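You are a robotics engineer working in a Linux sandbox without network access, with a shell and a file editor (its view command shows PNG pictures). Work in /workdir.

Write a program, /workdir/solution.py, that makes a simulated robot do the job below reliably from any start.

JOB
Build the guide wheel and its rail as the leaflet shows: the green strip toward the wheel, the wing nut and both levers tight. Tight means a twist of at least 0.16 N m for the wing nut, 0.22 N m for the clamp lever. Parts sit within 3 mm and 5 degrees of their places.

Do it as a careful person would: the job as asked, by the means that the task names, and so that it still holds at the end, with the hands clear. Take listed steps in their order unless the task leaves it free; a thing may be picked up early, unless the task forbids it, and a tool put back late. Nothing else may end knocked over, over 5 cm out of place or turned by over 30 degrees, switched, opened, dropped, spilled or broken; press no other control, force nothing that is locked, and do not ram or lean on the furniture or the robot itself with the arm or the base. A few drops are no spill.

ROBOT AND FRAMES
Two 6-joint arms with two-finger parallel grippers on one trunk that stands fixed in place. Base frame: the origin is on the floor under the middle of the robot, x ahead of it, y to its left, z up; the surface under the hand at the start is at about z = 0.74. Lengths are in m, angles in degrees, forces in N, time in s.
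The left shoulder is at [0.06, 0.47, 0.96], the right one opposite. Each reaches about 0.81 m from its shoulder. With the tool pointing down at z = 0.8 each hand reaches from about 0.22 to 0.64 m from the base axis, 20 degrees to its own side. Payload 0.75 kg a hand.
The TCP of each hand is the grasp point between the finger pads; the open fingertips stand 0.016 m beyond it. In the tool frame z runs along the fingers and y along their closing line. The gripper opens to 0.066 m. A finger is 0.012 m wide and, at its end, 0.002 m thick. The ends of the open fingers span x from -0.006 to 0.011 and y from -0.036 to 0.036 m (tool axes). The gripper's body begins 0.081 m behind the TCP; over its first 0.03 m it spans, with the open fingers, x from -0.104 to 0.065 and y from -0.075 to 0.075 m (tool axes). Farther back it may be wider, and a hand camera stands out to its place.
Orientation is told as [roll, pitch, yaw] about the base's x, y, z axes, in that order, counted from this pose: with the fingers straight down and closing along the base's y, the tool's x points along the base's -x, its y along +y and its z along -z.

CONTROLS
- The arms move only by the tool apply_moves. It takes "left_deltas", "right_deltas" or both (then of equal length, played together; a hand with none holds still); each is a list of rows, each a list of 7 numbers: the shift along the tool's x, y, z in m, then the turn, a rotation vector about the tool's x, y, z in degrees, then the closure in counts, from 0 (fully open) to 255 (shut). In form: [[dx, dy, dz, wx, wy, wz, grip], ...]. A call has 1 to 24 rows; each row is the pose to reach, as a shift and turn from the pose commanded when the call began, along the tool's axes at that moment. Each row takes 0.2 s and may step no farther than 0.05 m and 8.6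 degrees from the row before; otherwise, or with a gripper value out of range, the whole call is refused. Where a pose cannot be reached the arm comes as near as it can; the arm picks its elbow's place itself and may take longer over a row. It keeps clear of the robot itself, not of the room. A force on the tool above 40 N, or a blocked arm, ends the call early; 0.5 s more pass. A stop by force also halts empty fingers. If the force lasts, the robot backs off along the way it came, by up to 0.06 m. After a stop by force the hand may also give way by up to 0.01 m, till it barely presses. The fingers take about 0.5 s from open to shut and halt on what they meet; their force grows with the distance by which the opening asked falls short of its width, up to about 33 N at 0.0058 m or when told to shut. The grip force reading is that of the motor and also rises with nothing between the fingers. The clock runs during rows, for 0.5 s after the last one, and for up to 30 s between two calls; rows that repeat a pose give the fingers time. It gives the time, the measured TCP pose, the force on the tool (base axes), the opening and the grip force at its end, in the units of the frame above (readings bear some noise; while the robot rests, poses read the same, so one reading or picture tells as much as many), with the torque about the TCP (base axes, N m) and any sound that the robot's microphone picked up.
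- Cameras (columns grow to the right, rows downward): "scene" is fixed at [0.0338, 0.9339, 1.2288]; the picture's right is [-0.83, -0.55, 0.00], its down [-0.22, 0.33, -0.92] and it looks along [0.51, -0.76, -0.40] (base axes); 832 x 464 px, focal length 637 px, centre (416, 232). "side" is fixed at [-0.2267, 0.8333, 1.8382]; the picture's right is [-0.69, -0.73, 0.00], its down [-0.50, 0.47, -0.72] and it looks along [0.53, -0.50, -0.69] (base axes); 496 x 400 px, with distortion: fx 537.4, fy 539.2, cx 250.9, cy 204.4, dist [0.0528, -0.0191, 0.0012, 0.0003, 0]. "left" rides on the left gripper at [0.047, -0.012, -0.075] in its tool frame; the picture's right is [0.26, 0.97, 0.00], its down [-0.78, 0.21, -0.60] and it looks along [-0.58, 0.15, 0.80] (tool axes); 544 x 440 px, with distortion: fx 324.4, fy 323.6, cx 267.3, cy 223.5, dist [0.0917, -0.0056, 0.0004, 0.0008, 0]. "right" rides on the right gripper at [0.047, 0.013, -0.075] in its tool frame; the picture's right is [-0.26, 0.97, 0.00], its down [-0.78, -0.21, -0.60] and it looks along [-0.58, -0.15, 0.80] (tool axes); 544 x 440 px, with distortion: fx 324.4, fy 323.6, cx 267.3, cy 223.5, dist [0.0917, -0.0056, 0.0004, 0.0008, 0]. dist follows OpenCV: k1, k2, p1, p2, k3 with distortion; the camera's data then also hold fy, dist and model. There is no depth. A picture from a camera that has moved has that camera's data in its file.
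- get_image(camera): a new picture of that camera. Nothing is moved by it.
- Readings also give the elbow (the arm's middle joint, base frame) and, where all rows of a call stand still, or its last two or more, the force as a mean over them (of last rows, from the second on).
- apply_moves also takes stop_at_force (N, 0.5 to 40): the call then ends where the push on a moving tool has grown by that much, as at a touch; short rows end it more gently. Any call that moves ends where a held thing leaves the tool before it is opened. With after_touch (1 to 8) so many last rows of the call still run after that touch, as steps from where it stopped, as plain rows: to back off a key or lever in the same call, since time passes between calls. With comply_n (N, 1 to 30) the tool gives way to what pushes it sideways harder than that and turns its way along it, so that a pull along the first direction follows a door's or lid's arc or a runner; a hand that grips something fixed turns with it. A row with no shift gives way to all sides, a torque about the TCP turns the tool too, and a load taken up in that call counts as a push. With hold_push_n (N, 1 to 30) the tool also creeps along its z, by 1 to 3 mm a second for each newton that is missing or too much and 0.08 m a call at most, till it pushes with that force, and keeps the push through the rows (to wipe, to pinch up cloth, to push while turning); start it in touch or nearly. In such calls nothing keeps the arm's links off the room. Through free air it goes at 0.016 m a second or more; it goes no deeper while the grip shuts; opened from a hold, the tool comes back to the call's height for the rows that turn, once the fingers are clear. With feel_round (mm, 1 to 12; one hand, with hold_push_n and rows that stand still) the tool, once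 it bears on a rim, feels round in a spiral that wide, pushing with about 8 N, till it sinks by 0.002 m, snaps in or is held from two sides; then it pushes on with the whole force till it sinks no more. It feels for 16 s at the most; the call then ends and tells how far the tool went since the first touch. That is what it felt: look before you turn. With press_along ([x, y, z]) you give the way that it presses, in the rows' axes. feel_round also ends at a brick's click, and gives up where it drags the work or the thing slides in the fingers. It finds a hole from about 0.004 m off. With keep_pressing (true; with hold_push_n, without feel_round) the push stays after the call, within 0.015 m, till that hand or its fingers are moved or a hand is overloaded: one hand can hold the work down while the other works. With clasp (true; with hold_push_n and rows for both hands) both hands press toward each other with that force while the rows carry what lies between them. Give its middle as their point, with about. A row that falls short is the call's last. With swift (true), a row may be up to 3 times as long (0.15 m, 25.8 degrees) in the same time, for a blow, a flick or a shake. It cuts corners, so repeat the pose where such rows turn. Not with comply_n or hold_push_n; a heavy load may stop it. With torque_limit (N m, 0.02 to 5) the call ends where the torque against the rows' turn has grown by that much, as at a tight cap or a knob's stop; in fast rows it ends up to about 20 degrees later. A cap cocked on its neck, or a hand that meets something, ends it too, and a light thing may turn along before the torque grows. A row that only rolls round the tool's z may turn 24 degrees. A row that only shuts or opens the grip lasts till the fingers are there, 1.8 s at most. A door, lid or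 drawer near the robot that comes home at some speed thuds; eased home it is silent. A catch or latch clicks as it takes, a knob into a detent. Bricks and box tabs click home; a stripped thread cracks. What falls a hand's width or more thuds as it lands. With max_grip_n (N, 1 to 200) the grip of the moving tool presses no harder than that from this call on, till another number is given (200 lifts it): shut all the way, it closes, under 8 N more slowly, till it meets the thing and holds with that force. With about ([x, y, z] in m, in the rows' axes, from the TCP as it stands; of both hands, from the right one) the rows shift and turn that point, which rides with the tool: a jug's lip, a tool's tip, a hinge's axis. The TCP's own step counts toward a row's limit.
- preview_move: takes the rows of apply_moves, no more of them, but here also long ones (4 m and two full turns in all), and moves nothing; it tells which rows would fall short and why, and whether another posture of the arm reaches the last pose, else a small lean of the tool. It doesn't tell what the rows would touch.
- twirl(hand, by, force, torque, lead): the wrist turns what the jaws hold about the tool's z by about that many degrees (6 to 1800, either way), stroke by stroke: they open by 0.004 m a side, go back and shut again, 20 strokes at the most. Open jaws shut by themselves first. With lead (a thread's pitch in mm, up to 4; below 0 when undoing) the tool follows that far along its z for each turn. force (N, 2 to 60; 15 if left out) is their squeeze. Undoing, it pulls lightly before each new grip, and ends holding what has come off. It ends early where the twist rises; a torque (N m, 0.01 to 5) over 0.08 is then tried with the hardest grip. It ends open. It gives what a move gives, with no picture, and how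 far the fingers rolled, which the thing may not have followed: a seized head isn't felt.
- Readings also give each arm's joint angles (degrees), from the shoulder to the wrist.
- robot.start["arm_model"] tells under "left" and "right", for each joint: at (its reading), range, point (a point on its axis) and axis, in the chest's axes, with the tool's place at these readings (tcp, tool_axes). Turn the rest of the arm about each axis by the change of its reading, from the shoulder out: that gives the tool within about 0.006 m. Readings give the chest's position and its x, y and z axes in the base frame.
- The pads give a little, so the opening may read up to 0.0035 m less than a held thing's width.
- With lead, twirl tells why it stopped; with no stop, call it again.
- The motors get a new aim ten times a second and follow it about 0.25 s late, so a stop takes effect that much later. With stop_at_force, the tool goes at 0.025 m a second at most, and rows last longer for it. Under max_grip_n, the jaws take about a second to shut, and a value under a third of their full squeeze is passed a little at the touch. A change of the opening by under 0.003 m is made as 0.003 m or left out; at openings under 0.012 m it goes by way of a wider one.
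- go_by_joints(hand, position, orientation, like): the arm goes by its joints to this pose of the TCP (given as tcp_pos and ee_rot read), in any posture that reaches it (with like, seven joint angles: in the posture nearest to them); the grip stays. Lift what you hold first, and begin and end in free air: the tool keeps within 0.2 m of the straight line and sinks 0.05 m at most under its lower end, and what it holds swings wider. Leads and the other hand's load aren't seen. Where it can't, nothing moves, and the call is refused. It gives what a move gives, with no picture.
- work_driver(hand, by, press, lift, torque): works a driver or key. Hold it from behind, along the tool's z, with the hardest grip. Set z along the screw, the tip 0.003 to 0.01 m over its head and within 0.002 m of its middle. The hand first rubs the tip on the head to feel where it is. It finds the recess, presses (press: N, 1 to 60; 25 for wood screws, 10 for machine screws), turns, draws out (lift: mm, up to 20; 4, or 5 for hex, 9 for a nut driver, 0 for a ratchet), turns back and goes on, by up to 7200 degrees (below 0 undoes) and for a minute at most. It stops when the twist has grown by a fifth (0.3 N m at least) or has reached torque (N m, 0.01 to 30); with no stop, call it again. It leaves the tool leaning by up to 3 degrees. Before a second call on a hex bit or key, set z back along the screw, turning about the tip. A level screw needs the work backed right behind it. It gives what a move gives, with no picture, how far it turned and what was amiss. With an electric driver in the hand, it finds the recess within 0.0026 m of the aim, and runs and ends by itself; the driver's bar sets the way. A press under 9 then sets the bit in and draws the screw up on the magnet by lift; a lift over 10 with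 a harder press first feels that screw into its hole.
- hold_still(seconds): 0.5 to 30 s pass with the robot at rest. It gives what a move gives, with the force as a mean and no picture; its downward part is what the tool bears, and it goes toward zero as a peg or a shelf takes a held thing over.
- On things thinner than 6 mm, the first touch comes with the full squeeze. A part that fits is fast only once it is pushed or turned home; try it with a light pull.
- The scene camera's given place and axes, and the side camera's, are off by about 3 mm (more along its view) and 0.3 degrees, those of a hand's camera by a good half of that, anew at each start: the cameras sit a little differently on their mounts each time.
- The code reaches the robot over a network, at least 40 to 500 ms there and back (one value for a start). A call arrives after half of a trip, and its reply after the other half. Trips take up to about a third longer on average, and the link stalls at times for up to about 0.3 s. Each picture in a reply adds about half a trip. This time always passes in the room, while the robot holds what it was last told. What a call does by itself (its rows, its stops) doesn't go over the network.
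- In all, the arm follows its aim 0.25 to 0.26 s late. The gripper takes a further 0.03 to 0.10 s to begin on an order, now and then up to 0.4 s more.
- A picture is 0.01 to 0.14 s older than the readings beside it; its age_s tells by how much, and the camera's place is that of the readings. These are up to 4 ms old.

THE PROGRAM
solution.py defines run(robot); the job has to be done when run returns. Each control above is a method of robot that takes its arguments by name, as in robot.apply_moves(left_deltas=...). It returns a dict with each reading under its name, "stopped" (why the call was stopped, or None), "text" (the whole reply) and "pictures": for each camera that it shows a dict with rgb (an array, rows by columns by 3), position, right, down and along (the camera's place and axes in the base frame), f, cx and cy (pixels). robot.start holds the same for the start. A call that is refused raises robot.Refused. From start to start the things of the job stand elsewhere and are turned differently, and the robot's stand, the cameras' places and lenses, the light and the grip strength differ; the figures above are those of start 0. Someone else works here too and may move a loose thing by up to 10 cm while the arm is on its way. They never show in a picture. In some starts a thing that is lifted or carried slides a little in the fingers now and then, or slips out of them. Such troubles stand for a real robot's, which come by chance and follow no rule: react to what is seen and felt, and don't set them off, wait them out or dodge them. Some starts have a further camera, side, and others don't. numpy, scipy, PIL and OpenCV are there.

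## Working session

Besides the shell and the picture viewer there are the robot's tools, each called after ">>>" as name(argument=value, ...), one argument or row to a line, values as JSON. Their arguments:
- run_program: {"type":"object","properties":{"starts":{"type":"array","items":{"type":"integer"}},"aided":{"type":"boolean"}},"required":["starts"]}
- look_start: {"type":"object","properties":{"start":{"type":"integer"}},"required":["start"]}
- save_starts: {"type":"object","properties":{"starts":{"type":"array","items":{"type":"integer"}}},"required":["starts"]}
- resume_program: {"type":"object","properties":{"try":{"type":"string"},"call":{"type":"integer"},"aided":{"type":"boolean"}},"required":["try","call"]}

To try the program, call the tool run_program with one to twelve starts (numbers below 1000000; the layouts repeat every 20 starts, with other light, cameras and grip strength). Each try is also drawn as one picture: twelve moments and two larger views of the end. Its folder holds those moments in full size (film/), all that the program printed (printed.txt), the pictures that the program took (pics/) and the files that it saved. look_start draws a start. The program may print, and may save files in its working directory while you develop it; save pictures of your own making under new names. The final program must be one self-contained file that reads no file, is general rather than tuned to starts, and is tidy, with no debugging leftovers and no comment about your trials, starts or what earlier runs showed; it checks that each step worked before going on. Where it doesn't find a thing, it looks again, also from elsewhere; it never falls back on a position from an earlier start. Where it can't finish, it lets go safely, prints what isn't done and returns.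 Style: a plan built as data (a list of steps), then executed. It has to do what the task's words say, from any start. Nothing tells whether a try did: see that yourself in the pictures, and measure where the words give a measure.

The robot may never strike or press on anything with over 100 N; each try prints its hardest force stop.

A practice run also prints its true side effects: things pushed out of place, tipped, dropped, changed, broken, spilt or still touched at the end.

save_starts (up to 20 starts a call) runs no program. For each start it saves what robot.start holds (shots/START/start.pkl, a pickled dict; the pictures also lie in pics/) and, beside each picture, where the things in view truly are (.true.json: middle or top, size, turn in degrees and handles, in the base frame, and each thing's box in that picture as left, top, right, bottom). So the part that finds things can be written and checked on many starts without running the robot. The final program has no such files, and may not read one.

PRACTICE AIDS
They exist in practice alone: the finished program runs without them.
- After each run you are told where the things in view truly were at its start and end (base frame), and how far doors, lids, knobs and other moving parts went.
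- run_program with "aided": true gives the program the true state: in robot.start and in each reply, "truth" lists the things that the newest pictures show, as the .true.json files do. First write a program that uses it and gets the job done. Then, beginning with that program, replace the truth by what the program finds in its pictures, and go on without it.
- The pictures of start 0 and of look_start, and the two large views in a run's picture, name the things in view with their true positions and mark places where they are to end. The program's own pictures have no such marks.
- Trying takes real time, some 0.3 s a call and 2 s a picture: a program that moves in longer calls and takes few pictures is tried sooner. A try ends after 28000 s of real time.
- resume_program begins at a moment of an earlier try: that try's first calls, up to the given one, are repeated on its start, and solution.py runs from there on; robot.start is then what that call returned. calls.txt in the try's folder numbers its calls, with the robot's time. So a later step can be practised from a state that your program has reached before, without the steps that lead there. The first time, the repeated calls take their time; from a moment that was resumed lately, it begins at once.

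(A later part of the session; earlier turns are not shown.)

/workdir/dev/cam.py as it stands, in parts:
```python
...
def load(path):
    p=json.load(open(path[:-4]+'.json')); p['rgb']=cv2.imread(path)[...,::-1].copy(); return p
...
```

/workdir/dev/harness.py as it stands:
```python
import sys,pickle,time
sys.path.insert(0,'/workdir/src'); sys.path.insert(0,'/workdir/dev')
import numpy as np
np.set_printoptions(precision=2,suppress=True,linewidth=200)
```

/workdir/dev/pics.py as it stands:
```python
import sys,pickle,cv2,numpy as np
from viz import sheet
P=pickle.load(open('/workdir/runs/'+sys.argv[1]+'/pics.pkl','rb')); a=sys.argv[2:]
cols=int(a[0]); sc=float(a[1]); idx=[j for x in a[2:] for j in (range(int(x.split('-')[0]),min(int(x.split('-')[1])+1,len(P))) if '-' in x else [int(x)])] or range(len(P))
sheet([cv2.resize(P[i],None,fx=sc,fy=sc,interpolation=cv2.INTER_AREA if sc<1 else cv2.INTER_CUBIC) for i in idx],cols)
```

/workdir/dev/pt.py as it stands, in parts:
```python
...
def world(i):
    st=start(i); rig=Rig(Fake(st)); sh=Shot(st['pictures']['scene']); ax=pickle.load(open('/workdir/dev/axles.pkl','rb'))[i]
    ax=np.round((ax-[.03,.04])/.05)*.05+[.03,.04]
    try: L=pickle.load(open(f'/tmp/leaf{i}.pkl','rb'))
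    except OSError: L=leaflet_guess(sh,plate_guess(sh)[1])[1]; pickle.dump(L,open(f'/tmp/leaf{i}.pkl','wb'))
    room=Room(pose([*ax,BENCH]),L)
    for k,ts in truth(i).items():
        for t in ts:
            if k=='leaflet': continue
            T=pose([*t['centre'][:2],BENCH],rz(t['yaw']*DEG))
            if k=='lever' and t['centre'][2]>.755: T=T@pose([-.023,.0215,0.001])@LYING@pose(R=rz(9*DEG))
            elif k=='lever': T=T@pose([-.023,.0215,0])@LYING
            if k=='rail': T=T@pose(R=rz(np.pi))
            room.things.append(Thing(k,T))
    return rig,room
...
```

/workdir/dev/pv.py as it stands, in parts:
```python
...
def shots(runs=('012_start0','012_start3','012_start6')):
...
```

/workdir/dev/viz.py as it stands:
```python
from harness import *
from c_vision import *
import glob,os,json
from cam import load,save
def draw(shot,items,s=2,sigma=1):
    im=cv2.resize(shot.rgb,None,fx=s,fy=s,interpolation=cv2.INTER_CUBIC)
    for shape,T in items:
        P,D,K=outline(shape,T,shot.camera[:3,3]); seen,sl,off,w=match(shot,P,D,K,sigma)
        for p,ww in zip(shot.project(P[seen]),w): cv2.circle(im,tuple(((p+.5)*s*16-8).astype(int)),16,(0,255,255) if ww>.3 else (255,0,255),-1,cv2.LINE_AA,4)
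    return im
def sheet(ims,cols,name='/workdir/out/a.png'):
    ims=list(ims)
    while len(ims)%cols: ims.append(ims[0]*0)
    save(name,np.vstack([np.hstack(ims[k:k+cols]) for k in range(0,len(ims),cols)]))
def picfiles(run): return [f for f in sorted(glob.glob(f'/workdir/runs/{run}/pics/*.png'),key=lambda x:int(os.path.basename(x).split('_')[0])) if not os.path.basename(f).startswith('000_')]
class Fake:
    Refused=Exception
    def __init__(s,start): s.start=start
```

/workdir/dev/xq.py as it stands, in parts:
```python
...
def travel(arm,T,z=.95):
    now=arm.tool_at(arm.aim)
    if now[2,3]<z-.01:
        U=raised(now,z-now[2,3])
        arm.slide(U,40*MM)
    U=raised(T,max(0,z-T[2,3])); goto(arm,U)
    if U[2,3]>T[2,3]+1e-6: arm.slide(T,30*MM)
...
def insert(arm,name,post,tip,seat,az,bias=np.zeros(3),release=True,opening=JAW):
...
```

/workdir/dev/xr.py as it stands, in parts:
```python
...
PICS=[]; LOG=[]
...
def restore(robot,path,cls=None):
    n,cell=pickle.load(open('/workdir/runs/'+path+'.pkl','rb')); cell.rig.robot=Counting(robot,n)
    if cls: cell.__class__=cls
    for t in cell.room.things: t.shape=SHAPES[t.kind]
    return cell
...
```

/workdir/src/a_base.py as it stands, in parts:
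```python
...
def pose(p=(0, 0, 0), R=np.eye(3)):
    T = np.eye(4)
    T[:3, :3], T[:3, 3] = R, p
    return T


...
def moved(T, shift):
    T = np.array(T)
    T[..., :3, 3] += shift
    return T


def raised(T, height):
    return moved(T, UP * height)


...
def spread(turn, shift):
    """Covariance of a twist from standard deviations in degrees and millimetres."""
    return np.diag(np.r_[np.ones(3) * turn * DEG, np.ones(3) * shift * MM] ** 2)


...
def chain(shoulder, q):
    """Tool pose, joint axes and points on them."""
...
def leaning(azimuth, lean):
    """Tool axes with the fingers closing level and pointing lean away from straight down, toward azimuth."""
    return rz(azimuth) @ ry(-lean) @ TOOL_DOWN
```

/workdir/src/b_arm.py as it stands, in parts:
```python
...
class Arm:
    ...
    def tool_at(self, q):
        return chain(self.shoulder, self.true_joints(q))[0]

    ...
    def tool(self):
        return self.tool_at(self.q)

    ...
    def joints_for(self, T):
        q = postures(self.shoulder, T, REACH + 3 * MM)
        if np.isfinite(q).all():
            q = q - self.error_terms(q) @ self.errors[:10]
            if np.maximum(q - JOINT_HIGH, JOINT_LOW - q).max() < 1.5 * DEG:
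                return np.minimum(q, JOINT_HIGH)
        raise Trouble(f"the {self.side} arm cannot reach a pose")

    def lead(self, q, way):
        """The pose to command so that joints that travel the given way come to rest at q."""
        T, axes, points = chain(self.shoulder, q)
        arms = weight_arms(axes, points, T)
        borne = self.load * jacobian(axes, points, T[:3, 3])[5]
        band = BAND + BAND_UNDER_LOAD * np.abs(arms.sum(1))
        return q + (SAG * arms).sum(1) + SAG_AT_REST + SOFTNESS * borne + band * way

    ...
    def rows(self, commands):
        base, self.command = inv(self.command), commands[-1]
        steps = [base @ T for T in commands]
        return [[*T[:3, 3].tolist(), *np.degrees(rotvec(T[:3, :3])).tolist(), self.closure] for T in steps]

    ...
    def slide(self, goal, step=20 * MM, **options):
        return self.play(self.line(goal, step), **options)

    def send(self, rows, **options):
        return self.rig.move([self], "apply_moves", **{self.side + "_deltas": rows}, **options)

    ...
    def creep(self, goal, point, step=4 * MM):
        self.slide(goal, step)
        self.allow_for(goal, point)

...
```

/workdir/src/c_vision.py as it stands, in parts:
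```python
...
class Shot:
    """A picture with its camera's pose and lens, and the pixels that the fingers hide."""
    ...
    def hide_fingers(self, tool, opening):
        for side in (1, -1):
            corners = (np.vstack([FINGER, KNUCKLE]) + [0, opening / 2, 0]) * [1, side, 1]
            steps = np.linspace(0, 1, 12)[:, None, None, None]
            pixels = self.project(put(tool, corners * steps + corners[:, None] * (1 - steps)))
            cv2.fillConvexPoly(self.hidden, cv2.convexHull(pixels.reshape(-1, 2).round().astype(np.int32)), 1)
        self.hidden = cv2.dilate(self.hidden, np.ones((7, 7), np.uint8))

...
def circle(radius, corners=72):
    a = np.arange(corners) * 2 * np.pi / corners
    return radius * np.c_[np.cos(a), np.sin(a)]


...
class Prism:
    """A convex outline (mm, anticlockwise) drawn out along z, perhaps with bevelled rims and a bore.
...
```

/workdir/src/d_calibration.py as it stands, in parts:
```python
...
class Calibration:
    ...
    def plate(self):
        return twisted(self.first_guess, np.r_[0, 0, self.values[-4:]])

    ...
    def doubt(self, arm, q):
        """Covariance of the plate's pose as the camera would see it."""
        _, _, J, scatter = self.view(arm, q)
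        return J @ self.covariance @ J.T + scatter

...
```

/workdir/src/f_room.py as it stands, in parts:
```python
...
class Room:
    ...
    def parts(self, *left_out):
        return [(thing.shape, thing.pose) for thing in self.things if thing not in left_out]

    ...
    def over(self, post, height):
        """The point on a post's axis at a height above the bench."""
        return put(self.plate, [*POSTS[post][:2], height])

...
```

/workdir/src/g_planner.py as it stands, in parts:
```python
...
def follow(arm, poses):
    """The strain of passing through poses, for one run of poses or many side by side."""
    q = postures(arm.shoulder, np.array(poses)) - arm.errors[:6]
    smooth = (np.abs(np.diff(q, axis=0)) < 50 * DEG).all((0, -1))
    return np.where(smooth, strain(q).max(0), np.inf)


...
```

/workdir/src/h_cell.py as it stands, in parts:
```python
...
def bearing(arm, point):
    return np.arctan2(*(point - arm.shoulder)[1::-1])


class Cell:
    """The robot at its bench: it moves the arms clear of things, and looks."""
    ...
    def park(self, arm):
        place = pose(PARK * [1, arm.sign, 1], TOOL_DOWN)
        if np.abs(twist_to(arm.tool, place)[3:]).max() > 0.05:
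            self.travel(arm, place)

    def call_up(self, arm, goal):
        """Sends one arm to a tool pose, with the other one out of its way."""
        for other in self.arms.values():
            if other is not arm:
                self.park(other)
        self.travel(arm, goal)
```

```bash
cd /workdir; cat runs/022_start0/log.txt | cut -c1-200; python3 dev/pics.py 022_start0 4 0.75
```

```text
go         r n168 [  3. -21.  33.   3.  80.  -2.] like [  2. -22.   0. 123.   4.  80.  -2.] [ 0.29 -0.45  1.  ] 
go         l n169 [-54.  47. -30.  -3.  60.  17.] like [ 54.  47.   0.  59.   3.  60. -17.] [ 0.41 -0.02  0.85] 
   see 0 check_lying rail 0.95/318 [-0.1  0.2 -0.6] [ 3.6  3.2 -1. ] sd [0.23 0.62 0.38] at [414.6  -1.6 740.3]
jaws       l n172 t258 tcp [403.5  -1.8 834. ] err [-0.7 -3.7 -0.8] [-0.4 -0.3 -0.4] F [4.2, -5.8, 2.3] T [0.29, 0.14, -0.05] w 0.061 
come_to    l n173 t260 tcp [411.5  -5.2 775.2] err [ 0.3 -0.5  0.5] [-0.1 -0.3 -0. ] F [-11.1, 13.3, 3.1] T [0.2, 0.07, -0.03] w 0.061 
   see 1 check_lying rail 0.89/471 [0.1 0.2 0.1] [0.  0.5 0.3] sd [0.21 0.55 0.14] at [414.6  -1.1 740.6]
come_to    l n176 t264 tcp [412.3  -3.8 769.5] err [1.  0.5 1.5] [-0.3  0.1 -0.1] F [-8.8, 10.9, 3.7] T [0.21, 0.08, -0.04] w 0.061 
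come_to    l n177 t265 tcp [412.8  -3.9 762.3] err [1.5 0.3 1.3] [-0.3  0.1 -0. ] F [-5.5, 7.5, 4.9] T [0.36, 0.17, -0.08] w 0.061 
jaws       l n178 t266 tcp [412.9  -5.  761.7] err [ 1.6 -0.7  0.6] [-0.6 -0.1 -0. ] F [-7.9, 11.5, 4.3] T [-0.25, -0.28, 0.02] w 0.0346 
take       l n179 t268 tcp [411.3  -4.2 790. ] err [-1.6  0.8 -1.6] [ 0.2  0.3 -0.2] F [1.8, -3.0, -11.9] T [-0.27, -0.27, -0.03] w 0.0346  part [414.2   0.2  29. ]
   see 2 check_hold rail 0.87/500 [-0.3  0.1  0. ] [ 0.3 -0.3  1.3] sd [0.24 0.55 0.13] at [414.5  -0.1 770.2]
go         l n182 [-51.  44. -14.  -8.  49.  40.] like [ 51.  41.   0.  76.   8.  49. -41.] [0.4  0.02 0.82] 
   see 3 check_hold rail 0.92/502 [0.  0.5 0.1] [-0.3 -0.   0.3] sd [0.12 0.56 0.14] at [391.6  46.  769.4]
lay        l n185 t276 tcp [388.7  41.8 776.2] err [ 1.9 -1.1  4.8] [-0.4 -0.2  0.3] F [0.1, -1.7, 1.4] T [0.3, 0.14, -0.08] w 0.0346  part [392.9  44.7  15.3]
lay        l n186 t278 tcp [388.1  42.2 763.4] err [ 1.3 -0.6  1.1] [-0.4 -0.2  0.2] F [0.8, -1.4, 1.7] T [0.28, 0.16, -0.08] w 0.0346  part [392.3  45.1   2.5]
release    l n187 t279 tcp [388.1  42.4 761.9] err [ 0.   0.2 -1.5] [-0.2  0.   0.1] F [-0.2, 0.4, 7.3] T [-0.1, 0.21, -0.07] w 0.0347  part [392.3  45.2   1. ]
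jaws       l n188 t280 tcp [387.9  42.9 760.7] err [-0.2  0.7 -2.7] [-0.1  0.1  0.1] F [-0.6, -0.6, 4.6] T [0.15, 0.12, -0.01] w 0.0476 
release    l n189 t282 tcp [388.8  43.5 772.4] err [ 0.7  1.2 -5. ] [0.3 0.  0.2] F [-0.5, -0.2, -6.9] T [-0.27, -0.14, 0.09] w 0.0476 
release    l n190 t284 tcp [385.4  53.7 831. ] err [-2.3  0.7 -5.4] [0.1 0.2 0. ] F [9.9, -11.8, -5.1] T [-0.3, -0.15, 0.1] w 0.0476 
jaws       l n191 t286 tcp [385.8  55.  831.1] err [-1.9  2.  -5.3] [ 0.3  0.  -0.1] F [10.3, -12.6, -4.4] T [-0.05, 0.0, 0.02] w 0.0657 
   see 4 check_lying rail 0.85/328 [0.  0.1 0.3] [ 0.1  0.6 -0.2] sd [0.1  0.7  0.37] at [392.4  45.7 741.1]
checkpoint staged 194
go         l n195 [-33.  20.  22. -26.  36.  74.] like [ 33.  19.   0. 112.  27.  36. -73.] [0.4  0.19 0.84] 
go         r n196 [ 15.   4.  28.  40.  60. -64.] like [ 15.   4.   0. 117.  41.  60. -64.] [ 0.37 -0.27  0.94] 
go         r n197 [  28.   29.   22.   77.   41. -127.] like [  28.   29.    0.  111.   78.   41. -127.] [ 0.41 -0.14  0.83] 
   see 5 check_lying rail 0.86/357 [ 0.2  0.1 -0. ] [-0.  -2.   0.1] sd [0.09 0.37 0.3 ] at [392.4  43.6 741.2]
jaws       l n200 t299 tcp [384.1 199.6 829.9] err [-0.7  1.3 -1.8] [0.1 0.1 0. ] F [6.9, -3.8, -5.2] T [-0.09, 0.13, 0.04] w 0.0556 
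come_to    l n201 t301 tcp [383.5 177.  774.1] err [-1.6  1.4 -1.8] [-0.  -0.  -0.1] F [-6.0, 5.3, 3.3] T [0.1, 0.25, -0.18] w 0.0556 
   see 6 check_lying rail 0.81/422 [ 0.   0.1 -0. ] [ 0.  -0.3  0.3] sd [0.08 0.23 0.14] at [392.5  43.4 741.4]
come_to    l n204 t305 tcp [385.7 175.3 769.1] err [ 0.5 -0.1 -0.1] [-0.2 -0.2  0.1] F [-5.9, 4.4, 5.2] T [0.1, 0.28, -0.17] w 0.0556 
come_to    l n205 t306 tcp [385.3 175.1 762.7] err [ 0.1 -0.3  0.5] [-0.2 -0.2  0.1] F [-5.1, 4.7, 4.7] T [0.11, 0.29, -0.18] w 0.0556 
   see 7 check_lying rail 0.83/346 [-0.3  0.  -0. ] [ 0.4 -1.7 -0.6] sd [0.09 0.52 0.23] at [392.9  41.7 740.8]
jaws       r n208 t310 tcp [ 393.7 -131.1  817. ] err [ 1.3  0.8 -0.4] [ 0.1 -0.1 -0. ] F [-5.5, -3.1, 3.3] T [0.0, 0.04, 0.01] w 0.056 
come_to    r n209 t312 tcp [391.7 -94.8 775.2] err [-0.1 -1.3  0.3] [ 0.1 -0.2 -0.1] F [-7.0, -5.8, 4.4] T [0.14, 0.11, 0.1] w 0.056 
   see 8 check_lying rail 0.81/411 [-0.1  0.1  0. ] [ 0.  -0.3  0.3] sd [0.08 0.32 0.12] at [392.9  41.4 741.1]
come_to    r n212 t316 tcp [393.6 -94.2 768.1] err [ 1.8 -0.5 -0.3] [-0.1 -0.2 -0.3] F [-5.4, -3.3, 4.2] T [0.12, 0.12, 0.24] w 0.056 
come_to    r n213 t317 tcp [392.9 -93.9 762.1] err [ 1.1 -0.1  0.8] [-0.1 -0.1 -0.4] F [-3.3, -4.1, 5.3] T [0.12, 0.11, 0.27] w 0.056 
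jaws       l n214 t318 tcp [385.9 174.3 762.2] err [ 0.7 -1.1 -0.1] [0.  0.1 0.3] F [-8.3, 4.6, 2.5] T [-0.2, -0.36, 0.2] w 0.0346 
jaws       r n215 t320 tcp [393.2 -93.4 762.1] err [1.4 0.3 0.8] [-0.  -0.1 -0.5] F [-4.0, -4.1, 7.0] T [-0.09, 0.04, 0.13] w 0.0347 
lift_rail  l n216 t322 tcp [387.9 173.6 791.3] err [ 1.5 -0.9 -0.8] [-0.  -0.  -0.5] F [5.0, -2.9, -10.6] T [0.01, -0.25, 0.04] w 0.0346  part [394.   42.6  30.7]
lift_rail  r n216 t322 tcp [392.5 -93.6 790.7] err [-0.8 -0.2 -1.4] [-0.   0.1 -0.3] F [8.8, 5.5, -11.1] T [-0.23, -0.2, -0.33] w 0.0347  part [394.2  41.2  29.6]
   see 9 check_hold rail 0.81/418 [0.2 0.7 0.1] [-0.1  0.4  0.1] sd [0.12 0.24 0.13] at [393.9  43.  770.7]
   see 10 check_hold rail 0.69/396 [ 0.3  0.7 -0.1] [-0.  -0.2  0.8] sd [0.11 0.46 0.12] at [394.   41.1 770.7]
lift_rail  l n221 t332 tcp [534.4 178.7 929.7] err [-86.9  -1.3  66.4] [ 0.1 -0.3 -0.4] F [-14.1, 7.2, -3.7] T [-0.18, -0.28, -0.01] w 0.0346  part [543.4  48.  170.5]
lift_rail  r n221 t332 tcp [536.8 -87.2 929.8] err [-89.2  -1.7  65.5] [ 0.2 -0.2 -0.3] F [-14.3, -7.9, -1.5] T [0.23, -0.11, -0.15] w 0.0346  part [542.8  47.6 170.3]
lift_rail  l n222 t335 tcp [622.9 178.7 866.3] err [ 1.6 -1.3  3. ] [-0.1 -0.4 -0.5] F [-20.7, 10.3, -2.0] T [-0.08, -0.33, -0.05] w 0.0346  part [631.9  47.9 107.5]
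lift_rail  r n222 t335 tcp [625.3 -85.9 867.5] err [-0.7 -0.4  3.3] [ 0.1 -0.3 -0.5] F [-23.7, -9.4, -1.1] T [0.21, -0.11, -0.18] w 0.0346  part [631.7  48.9 107.9]
   see 11 check_hold rail 0.80/418 [ 0.2  0.3 -0.1] [-0.   0.  -0.3] sd [0.13 0.25 0.12] at [631.8  47.9 847.2]
   see 12 check_hold rail 0.70/396 [-0.   0.2 -0.1] [ 0.4  0.  -0.2] sd [0.13 0.47 0.11] at [632.3  48.9 847.9]
checkpoint over 227
hover      l n228 t342 tcp [622.  178.8 854.8] err [ 0.8 -1.2 -0.5] [-0.1  0.2 -0.1] F [8.1, -3.7, 1.6] T [0.23, 0.31, -0.1] w 0.0346  part [631.6  48.   96. ]
hover      r n228 t342 tcp [626.6 -85.8 856.8] err [ 0.5 -0.5  0.6] [-0.   0.1 -0.2] F [-3.4, -1.6, 1.7] T [-0.4, 0.14, 0.13] w 0.0346  part [632.1  48.8  96.8]
hover      l n229 t344 tcp [620.3 179.2 846.5] err [-0.9 -0.9 -2.7] [-0.2  0.4 -0.1] F [12.5, -5.8, 1.3] T [-0.04, 0.29, -0.16] w 0.0346  part [629.8  48.3  87.9]
hover      r n229 t344 tcp [624.6 -85.7 849.4] err [-1.4 -0.3 -0.7] [ 0.1  0.3 -0. ] F [3.8, 0.8, 0.6] T [-0.32, 0.21, 0.13] w 0.0346  part [629.8  49.   89.7]
hover      l n230 t345 tcp [620.8 181.5 843.3] err [-0.4  1.4 -1. ] [-0.   0.2 -0.3] F [7.5, -3.5, -0.6] T [0.24, 0.28, -0.04] w 0.0346  part [630.   50.7  84.3]
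hover      r n230 t345 tcp [624.2 -83.4 845.1] err [-1.8  2.  -0.1] [ 0.4  0.1 -0.2] F [9.9, 2.9, 0.4] T [-0.13, 0.18, 0.28] w 0.0346  part [629.7  51.4  86.2]
lower      l n231 t346 tcp [621.  181.9 841.8] err [-0.2  1.8  3.5] [-0.   0.2 -0.3] F [-14.1, 6.1, 1.3] T [0.27, 0.25, -0.11] w 0.0346  part [630.2  51.   82.7]
lower      r n231 t346 tcp [624.8 -82.6 842.7] err [-1.2  2.8  3.5] [ 0.5  0.  -0.1] F [-24.4, -10.1, 4.3] T [-0.23, -0.09, -0.14] w 0.0346  part [630.3  52.2  83.9]
lower      l n232 t348 tcp [622.9 181.6 842.6] err [2.6 0.6 4.3] [-0.1 -0.2 -0.2] F [25.6, -10.1, -5.0] T [0.14, 0.3, -0.11] w 0.0346  part [632.5  50.8  83.9]
lower      r n232 t348 tcp [627.1 -83.2 843.1] err [2.  1.2 3.9] [ 0.5 -0.3 -0. ] F [23.5, 8.2, -6.7] T [-0.21, 0.04, 0.06] w 0.0346  part [632.4  51.6  84.5]
lower      l n233 t350 tcp [623.1 177.7 844.7] err [ 0.6 -1.1  6.5] [ 0.3 -0.2 -0.4] F [-22.6, 10.3, -1.4] T [-0.21, -0.02, -0.15] w 0.0346  part [632.1  47.   85.2]
lower      r n233 t350 tcp [627.2 -86.7 840.3] err [ 0.  -0.1  1.1] [ 0.3  0.  -0. ] F [-24.2, -8.4, 0.0] T [0.27, -0.39, -0.42] w 0.0346  part [632.5  48.1  81.1]
lower      l n234 t352 tcp [621.4 178.7 843. ] err [ 1.7 -2.8  4.8] [-0.3 -0.1 -0.2] F [25.7, -10.7, -4.6] T [-0.03, 0.38, -0.09] w 0.0346  part [631.   47.9  84.6]
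lower      l n235 t353 tcp [624.  178.  844.7] err [ 1.  -0.2  6.4] [ 0.1 -0.1 -0.5] F [-23.4, 11.3, 0.3] T [-0.25, -0.04, -0.15] w 0.0346  part [632.7  47.2  85.4]
lower      l n236 t355 tcp [622.4 179.3 843. ] err [ 3.3 -2.8  4.7] [-0.3 -0.4 -0.3] F [25.6, -10.3, -3.6] T [0.08, 0.26, -0.15] w 0.0346  part [631.8  48.4  84.6]
lower      l n237 t357 tcp [624.6 178.  843.3] err [1.  0.4 5. ] [ 0.2 -0.1 -0.6] F [-23.3, 11.2, -0.9] T [-0.33, -0.05, -0.13] w 0.0346  part [633.3  47.3  83.8]
lower      l n238 t358 tcp [620.5 179.7 843. ] err [ 2.  -3.   4.7] [-0.1 -0.4 -0.1] F [27.7, -13.8, -6.1] T [0.22, -0.05, 0.03] w 0.0346  part [630.5  48.9  84.2]
lower      l n239 t360 tcp [625.1 177.6 842.9] err [1.  0.5 4.7] [ 0.2  0.  -0.7] F [-24.5, 11.2, -0.3] T [-0.32, 0.05, -0.23] w 0.0346  part [633.6  46.8  83.6]
lower      l n240 t362 tcp [620.  179.8 843.1] err [ 2.1 -3.5  4.8] [-0.1 -0.4  0.1] F [28.4, -12.4, -6.4] T [0.2, 0.0, 0.07] w 0.0346  part [630.4  49.   84.4]
lower      l n241 t363 tcp [625.6 177.6 843.2] err [0.8 1.1 5. ] [ 0.1 -0.1 -0.7] F [-25.4, 9.9, 0.2] T [-0.24, 0.04, -0.23] w 0.0347  part [633.9  46.8  83.9]
checkpoint in 242
   see 13 check_hold rail 0.80/418 [ 0.9  0.3 -0.1] [-0.1  0.2 -2.5] sd [0.14 0.26 0.12] at [634.   47.  821.4]
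   see 14 check_hold rail 0.74/397 [ 0.8  0.  -0.6] [ 1.3 -0.2  1.7] sd [0.12 0.52 0.11] at [634.2  47.8 822.4]
```

View /workdir/out/a.png

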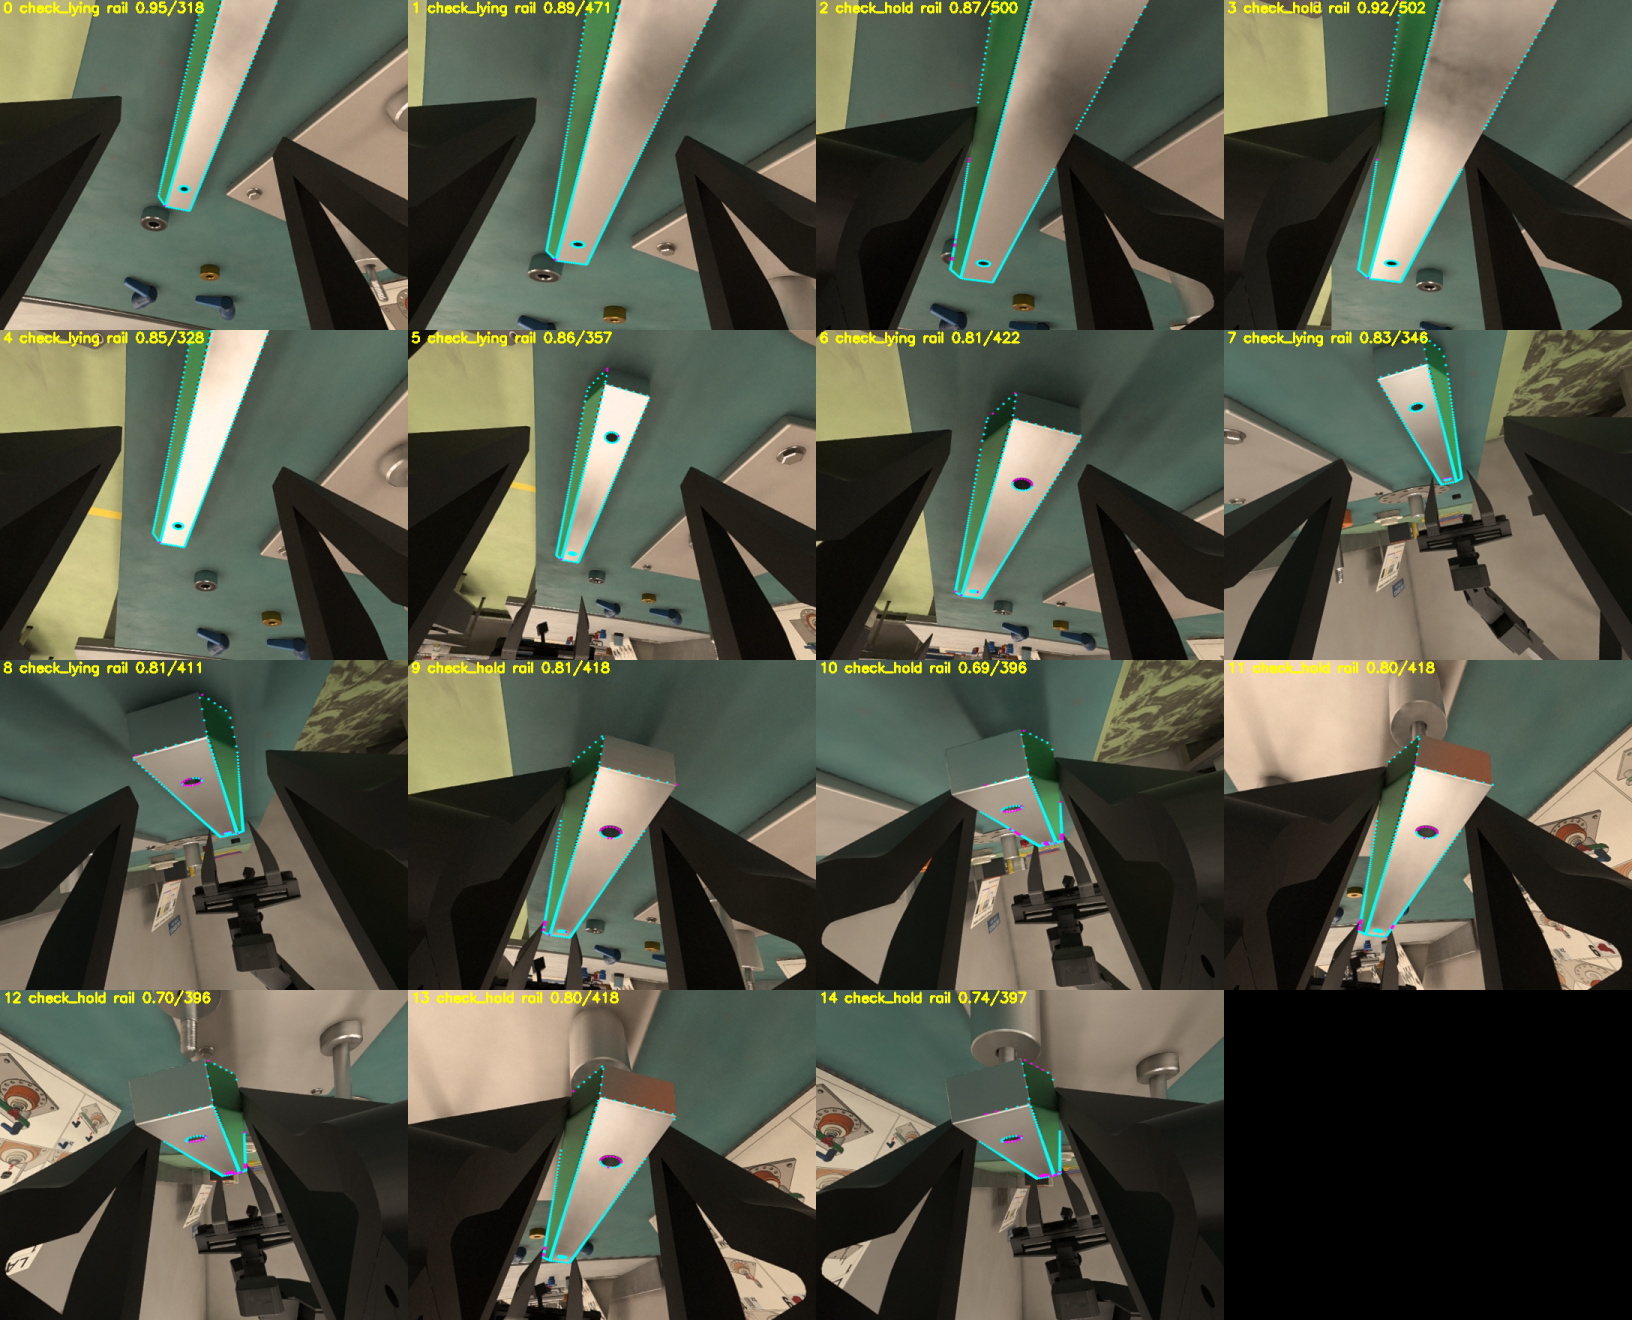

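```bash
cd /workdir; df -h /workdir /tmp | tail -2; du -sh runs; ls runs/022_start0/pics | head -8; cat >> dev/xr.py <<'E'
SHOTS=[]
_look=Cell.look
def look(self,arm):
    sh=_look(self,arm); who=[sys._getframe(i).f_code.co_name for i in (1,2,3)]
    SHOTS.append(dict(n=self.rig.robot.n,who=who,side=arm.side,q=arm.q.copy(),opening=arm.opening,camera=sh.camera,tool=arm.tool,lens=(sh.focal,sh.centre,sh.lens),png=cv2.imencode('.png',sh.rgb)[1],
        thing=arm.thing and arm.thing.kind,held=None if arm.held is None else arm.held.copy(),plate=self.room.plate.copy(),things=[(t.kind,t.pose.copy(),t.fitted) for t in self.room.things]))
    return sh
Cell.look=look
def unshot(d):
    f,c,l=d['lens']; sh=Shot(dict(rgb=cv2.imdecode(d['png'],1),f=f[0],fy=f[1],cx=c[0],cy=c[1],dist=l),d['camera']); sh.hide_fingers(d['tool'],d['opening']); sh.d=d; return sh
def shots_of(run): return pickle.load(open('/workdir/runs/'+run+'/shots.pkl','rb'))
_dump=dump
def dump():
    open('log.txt','w').write('\n'.join(LOG)+'\n'); pickle.dump([cv2.imencode('.jpg',p)[1] for p in PICS],open('pics.pkl','wb')); pickle.dump(SHOTS,open('shots.pkl','wb'))
E
sed -i 's/^cols=int/P=[p if p.ndim==3 else cv2.imdecode(p,1) for p in P]\ncols=int/' dev/pics.py
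cat > solution.py <<'E'
import sys; sys.path.insert(0,'/workdir/dev')
from xr import *
def run(robot):
    try:
        cell=restore(robot,'022_start0/over',RailFitter); g,roll,seated=cell.keep; cal=cell.calibration; ims=[]
        for a in g:
            sh=cell.look(a); others=[(SHAPES['rail'],a.tool@a.held)]+cell.room.parts(a.thing)
            for cov in (cal.doubt(a,a.q),cal.doubt(a,a.q)+spread(.3,1)):
                f=Fit(sh,PLATE,cal.plate,cov,5,others); P=POSTS[a.side]
                print(a.side,'%.2f/%d'%(f.score,f.count),(put(f.pose,P)-put(cal.plate,P))*1e3,np.sqrt(np.diag(cov))[3:]*1e3)
            ims.append(draw(sh,[(PLATE,cal.plate),(SHAPES['sleeve'],pose(cell.room.over(a.side,.01))),([Prism(circle(4.1),52,81,{'sides rim':RED})],pose(cell.room.over(a.side,0))),(SHAPES['rail'],a.tool@a.held)],2))
        sheet(ims,2)
    except Trouble as e: print(e,*LOG[-3:],sep='\n')
    finally: dump()
E
```

```text
/dev/vda        252G  2.1G   80G   3% /
/dev/vda        252G  2.1G   80G   3% /
478M	runs
204_left.json
204_left.png
208_left.json
208_left.png
215_left.json
215_left.png
218_left.json
218_left.png
```

>>> resume_program(
  try="022_start0",
  call=227,
)

```text
start 0: the program ran to its end; ended at 346 s after 4 calls; force stops 0; side effects: gw rail is still touched; gw rail does not stay where it was left; picture: runs/023_start0/film.png
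truly, at the start (base frame, m): bronze bush middle [0.598, -0.293, 0.747], turned 45.0 degrees; wheel disc middle [0.427, 0.284, 0.765], turned -8.0 degrees; wheel tyre middle [0.697, 0.314, 0.758], turned 126.0 degrees; wheel hub middle [0.612, 0.506, 0.759], turned -145.0 degrees; ball bearing middle [0.457, -0.197, 0.748], turned 131.0 degrees; black spacer middle [0.392, 0.447, 0.746], turned 92.0 degrees; guide rail middle [0.414, -0.01, 0.748], turned -72.0 degrees; post sleeve middle [0.727, -0.249, 0.761], turned 106.0 degrees; post sleeve middle [0.608, -0.159, 0.761], turned -164.0 degrees; wing nut middle [0.474, 0.481, 0.752], turned 76.0 degrees; clamp lever middle [0.533, -0.444, 0.752], turned 165.0 degrees; clamp lever middle [0.693, -0.415, 0.752], turned -139.0 degrees
truly, at the end (base frame, m): bronze bush middle [0.598, -0.293, 0.747], turned 45.0 degrees; wheel disc middle [0.48, 0.304, 0.765], turned -10.0 degrees; wheel tyre middle [0.697, 0.314, 0.758], turned 126.0 degrees; wheel hub middle [0.612, 0.506, 0.759], turned -145.0 degrees; ball bearing middle [0.457, -0.197, 0.748], turned 131.0 degrees; black spacer middle [0.392, 0.447, 0.746], turned 92.0 degrees; guide rail middle [0.63, 0.041, 0.852], turned -91.0 degrees; post sleeve middle [0.635, -0.074, 0.771], turned 119.0 degrees; post sleeve middle [0.635, 0.155, 0.771], turned -53.0 degrees; wing nut middle [0.474, 0.481, 0.752], turned 76.0 degrees; clamp lever middle [0.533, -0.444, 0.752], turned 165.0 degrees; clamp lever middle [0.693, -0.415, 0.752], turned -139.0 degrees; leaflet middle [0.916, -0.014, 0.873], turned -90.0 degrees
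left 0.73/13 [ 0.09 -0.09  0.24] [0.51 0.6  0.65]
left 0.75/13 [ 0.08 -0.13  0.25] [1.12 1.17 1.19]
right 0.64/48 [0.31 0.08 0.71] [0.56 0.52 0.7 ]
right 0.66/48 [0.46 0.06 0.68] [1.15 1.13 1.22]
```

View /workdir/out/a.png

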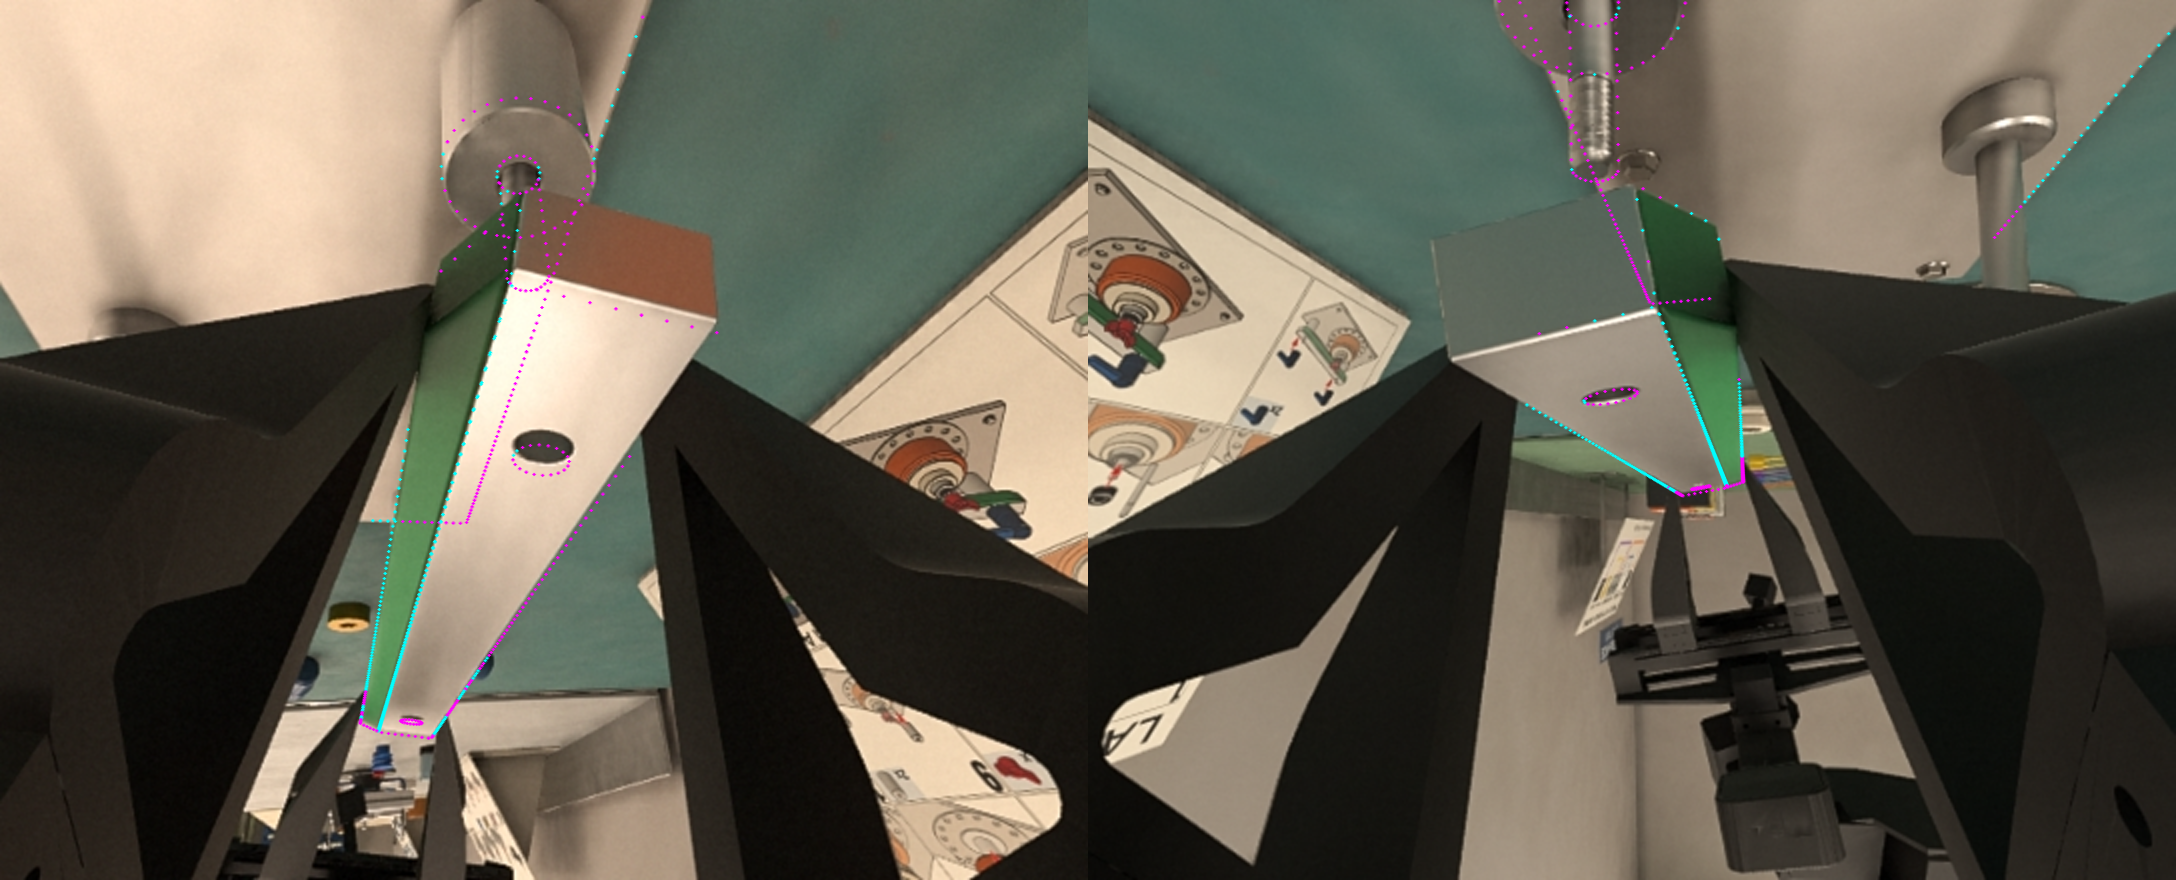

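```bash
cd /workdir; cat > solution.py <<'E'
import sys; sys.path.insert(0,'/workdir/dev')
from xr import *
def run(robot):
    cell=restore(robot,'018_start8/cal'); rng=np.random.default_rng(1); cell.park(cell.arms['right'])
    MIN=np.array([.12,.15,.15,.3,.3,.3])*DEG
    def goq(a,qs,way,trim):
        a.send(a.rows([chain(a.shoulder,a.lead(q,way)+trim)[0] for q in qs])); a.aim=qs[-1].copy(); a.way=way
    E=[]
    for side in ('left','right'):
        a=cell.arms[side]
        for k in range(7):
            while 1:
                P=np.array([rng.uniform(.43,.64),rng.uniform(-.1,.15)*a.sign,rng.uniform(.92,.94)])
                T=pose(P,leaning(bearing(a,P)+rng.uniform(-60,60)*DEG,rng.uniform(20,55)*DEG))
                if follow(a,[T,raised(T,.03),raised(T,-.01)])<2.5: break
            err=lambda g:(a.tool[:3,3]-g[:3,3])*1e3
            cell.call_up(a,raised(T,.022)); o=[]
            for h in (14,8,3): a.creep(raised(T,h*MM),np.zeros(3))
            a.slide(raised(T,-3*MM),3*MM); o.append(err(raised(T,-3*MM)))
            cell.travel(a,raised(T,.022))
            qg=a.joints_for(raised(T,1.5*MM)); d=qg-a.joints_for(raised(T,6.5*MM)); way=np.sign(d); step=way*np.maximum(abs(d),MIN); trim=np.zeros(6); es=[]
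            goq(a,[qg-5*step]*2,-way,trim)
            for n in (2.5,1,0):
                q=qg-n*step; goq(a,[(a.aim+q)/2,q],way,trim); es.append(err(a.tool_at(q))); trim=trim+(q-a.q)
            q=a.joints_for(raised(T,-3*MM)); goq(a,[(a.aim+q)/2,q],way,trim); o.append(err(raised(T,-3*MM)))
            for rpt in range(2):
                T2=moved(T,[*rng.uniform(-2e-3,2e-3,2),0]); qg=a.joints_for(raised(T2,1.5*MM)); q=a.joints_for(raised(T2,-3*MM))
                goq(a,[qg-2.5*step]*2,-way,0*trim); goq(a,[qg-step,qg,(qg+q)/2,q],way,trim); o.append(err(raised(T2,-3*MM)))
            print(side[0],*[x.round(1) for x in o],'|',*[x.round(1) for x in es],(trim/DEG).round(2)); E.append(o)
    print(np.sqrt((np.array(E)**2).mean(0)))
E
```

```text
(no output)
```

>>> resume_program(
  try="018_start8",
  call=52,
)

```text
start 8: the program ran to its end; ended at 303 s after 217 calls; force stops 0; side effects: none; picture: runs/024_start8/film.png
truly, at the start (base frame, m): bronze bush middle [0.371, -0.316, 0.747], turned 131.0 degrees; wheel disc middle [0.514, 0.172, 0.765], turned -91.0 degrees; wheel tyre middle [0.701, 0.26, 0.758], turned 41.0 degrees; wheel hub middle [0.532, 0.4, 0.759], turned -24.0 degrees; ball bearing middle [0.367, -0.404, 0.748], turned 31.0 degrees; black spacer middle [0.41, 0.005, 0.746], turned -166.0 degrees; guide rail middle [0.565, -0.344, 0.748], turned -6.0 degrees; post sleeve middle [0.406, -0.542, 0.761], turned -64.0 degrees; post sleeve middle [0.621, -0.437, 0.761], turned -30.0 degrees; wing nut middle [0.416, 0.311, 0.752], turned 1.0 degrees; clamp lever middle [0.691, -0.261, 0.752], turned 113.0 degrees; clamp lever middle [0.598, -0.573, 0.752], turned 94.0 degrees
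truly, at the end (base frame, m): bronze bush middle [0.371, -0.316, 0.747], turned 131.0 degrees; wheel disc middle [0.514, 0.172, 0.765], turned -91.0 degrees; wheel tyre middle [0.701, 0.26, 0.758], turned 41.0 degrees; wheel hub middle [0.532, 0.4, 0.759], turned -24.0 degrees; ball bearing middle [0.367, -0.404, 0.748], turned 31.0 degrees; black spacer middle [0.41, 0.005, 0.746], turned -166.0 degrees; guide rail middle [0.565, -0.344, 0.748], turned -6.0 degrees; post sleeve middle [0.406, -0.542, 0.761], turned -64.0 degrees; post sleeve middle [0.621, -0.437, 0.761], turned -30.0 degrees; wing nut middle [0.416, 0.311, 0.752], turned 1.0 degrees; clamp lever middle [0.691, -0.261, 0.752], turned 113.0 degrees; clamp lever middle [0.598, -0.573, 0.752], turned 94.0 degrees; leaflet middle [0.884, -0.054, 0.873], turned -96.0 degrees
l [ 0.1 -1.   0.5] [-0.5  1.4 -0.5] [-0.2  0.2 -0.4] [-0.1  1.8 -0.7] | [ 0.2 -0.7 -0.6] [-0.1  0.  -0.5] [ 0.1 -0.9  1.2] [ 0.06 -0.03  0.07  0.07  0.27 -0.46]
l [ 0.4  0.5 -1.1] [-0.4 -0.7  0.1] [0.3 0.2 0.6] [ 1.   0.8 -0.4] | [ 0.7  0.8 -0.3] [-0.5 -0.4  0.2] [-0.  -0.6 -0.8] [ 0.01 -0.14  0.12 -0.21 -0.06  0.13]
l [ 0.2  0.1 -0.8] [ 0.7 -1.1 -1.6] [-0.3 -1.5  1.3] [ 1.7 -0.2  2.3] | [-0.5  0.1  0.9] [-0.7 -0.2 -1.7] [-0.6 -0.1 -1.2] [ 0.06 -0.19  0.12  0.1  -0.48  0.1 ]
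l [-0.7 -0.5 -0.2] [1.6 0.3 1.1] [ 1.  -0.3 -0. ] [-0.7 -1.7 -1.3] | [-0.3  0.7 -0.5] [-0.6  1.3 -2.3] [-0.2 -0.9  1.5] [-0.08  0.17 -0.38  0.67  0.09 -0.88]
l [0.  0.6 0.8] [-0.8  1.  -2.1] [ 1.4 -0.   1.8] [ 1.5 -0.9  2.4] | [-0.5 -0.9 -0.7] [-0.9 -0.2  0.4] [-0.7  0.9 -1.5] [ 0.09  0.21 -0.63  0.02  0.4   0.03]
l [-0.  -0.3  0.1] [ 0.2  0.1 -0.3] [1.8 0.8 0.5] [-0.3 -0.1  0.1] | [0.4 0.6 0.9] [ 0.2  0.8 -1.2] [-0.4 -1.4 -0.1] [-0.09 -0.02  0.02  0.28  0.1  -0.28]
l [-0.1  0.8 -0.9] [ 0.6 -1.7  2.3] [ 0.9 -0.9  2.7] [ 0.5 -1.2  1.4] | [ 0.8  0.6 -0. ] [-0.6  0.1 -0.4] [-1.1  0.1 -1.7] [ 0.06 -0.05 -0.24 -0.21 -0.03  0.18]
r [ 0.3 -0.5  0.1] [-0.7 -0.3 -1.2] [-0.2  0.  -0.8] [-0.3  0.2 -0.5] | [-0.4  1.  -2.1] [ 0.4 -0.7  1.1] [0.5 0.1 0.6] [ 0.02 -0.16  0.24 -0.56 -0.14  0.63]
r [ 0.4 -0.3  0.1] [ 0.  -0.  -1.1] [ 0.   0.2 -0.4] [ 0.3  0.9 -1.1] | [ 0.4  0.2 -0.2] [-1.  -0.3  0.6] [ 0.2  0.5 -0.4] [-0.05  0.07 -0.15  0.02  0.2   0.02]
r [-0.5  0.2 -0.1] [0.8 1.6 1.9] [0.2 0.7 1.7] [0.2 0.3 2.2] | [-0.2 -0.2 -1.5] [-0.6  0.   0.6] [ 0.5 -1.  -1.2] [ 0.01  0.01 -0.3   0.2   0.02 -0.14]
r [ 0.4 -0.8 -0.6] [ 0.8  0.5 -0.3] [ 0.8 -0.2 -1.3] [-0.2  0.2 -0.3] | [-1.3 -0.2  0.4] [-0.   0.1 -0.4] [0.8 0.5 0.3] [-0.06  0.09 -0.17 -0.19  0.17 -0.15]
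r [-0.8  0.2 -0.7] [1.1 0.3 2.6] [1.  0.5 3.3] [ 0.4 -0.2  1.8] | [-0.6 -0.4 -0.1] [-0.7  0.4 -2.4] [ 0.4  0.1 -0.6] [-0.06 -0.26 -0.02  0.08 -0.12 -0.22]
r [ 1.6  0.3 -0.7] [ 0.4 -0.4  1. ] [ 0.2 -1.6  0.7] [ 0.1 -1.5  0.6] | [0.1 0.7 0.5] [-0.5 -0.2  0.5] [ 0.4  0.4 -1.6] [-0.03 -0.18  0.12 -0.21 -0.05  0.08]
r [-0.3  0.3 -0.3] [-0.2  0.  -0.3] [-0.  -0.3  1.3] [-0.5  0.5  1.4] | [ 1.1  0.6 -0.4] [-0.4 -0.  -0.8] [-0.4 -0.1  0.7] [-0.03 -0.11  0.04 -0.11  0.12 -0.24]
[[0.58 0.52 0.6 ]
 [0.75 0.88 1.41]
 [0.8  0.73 1.5 ]
 [0.74 0.95 1.41]]
```

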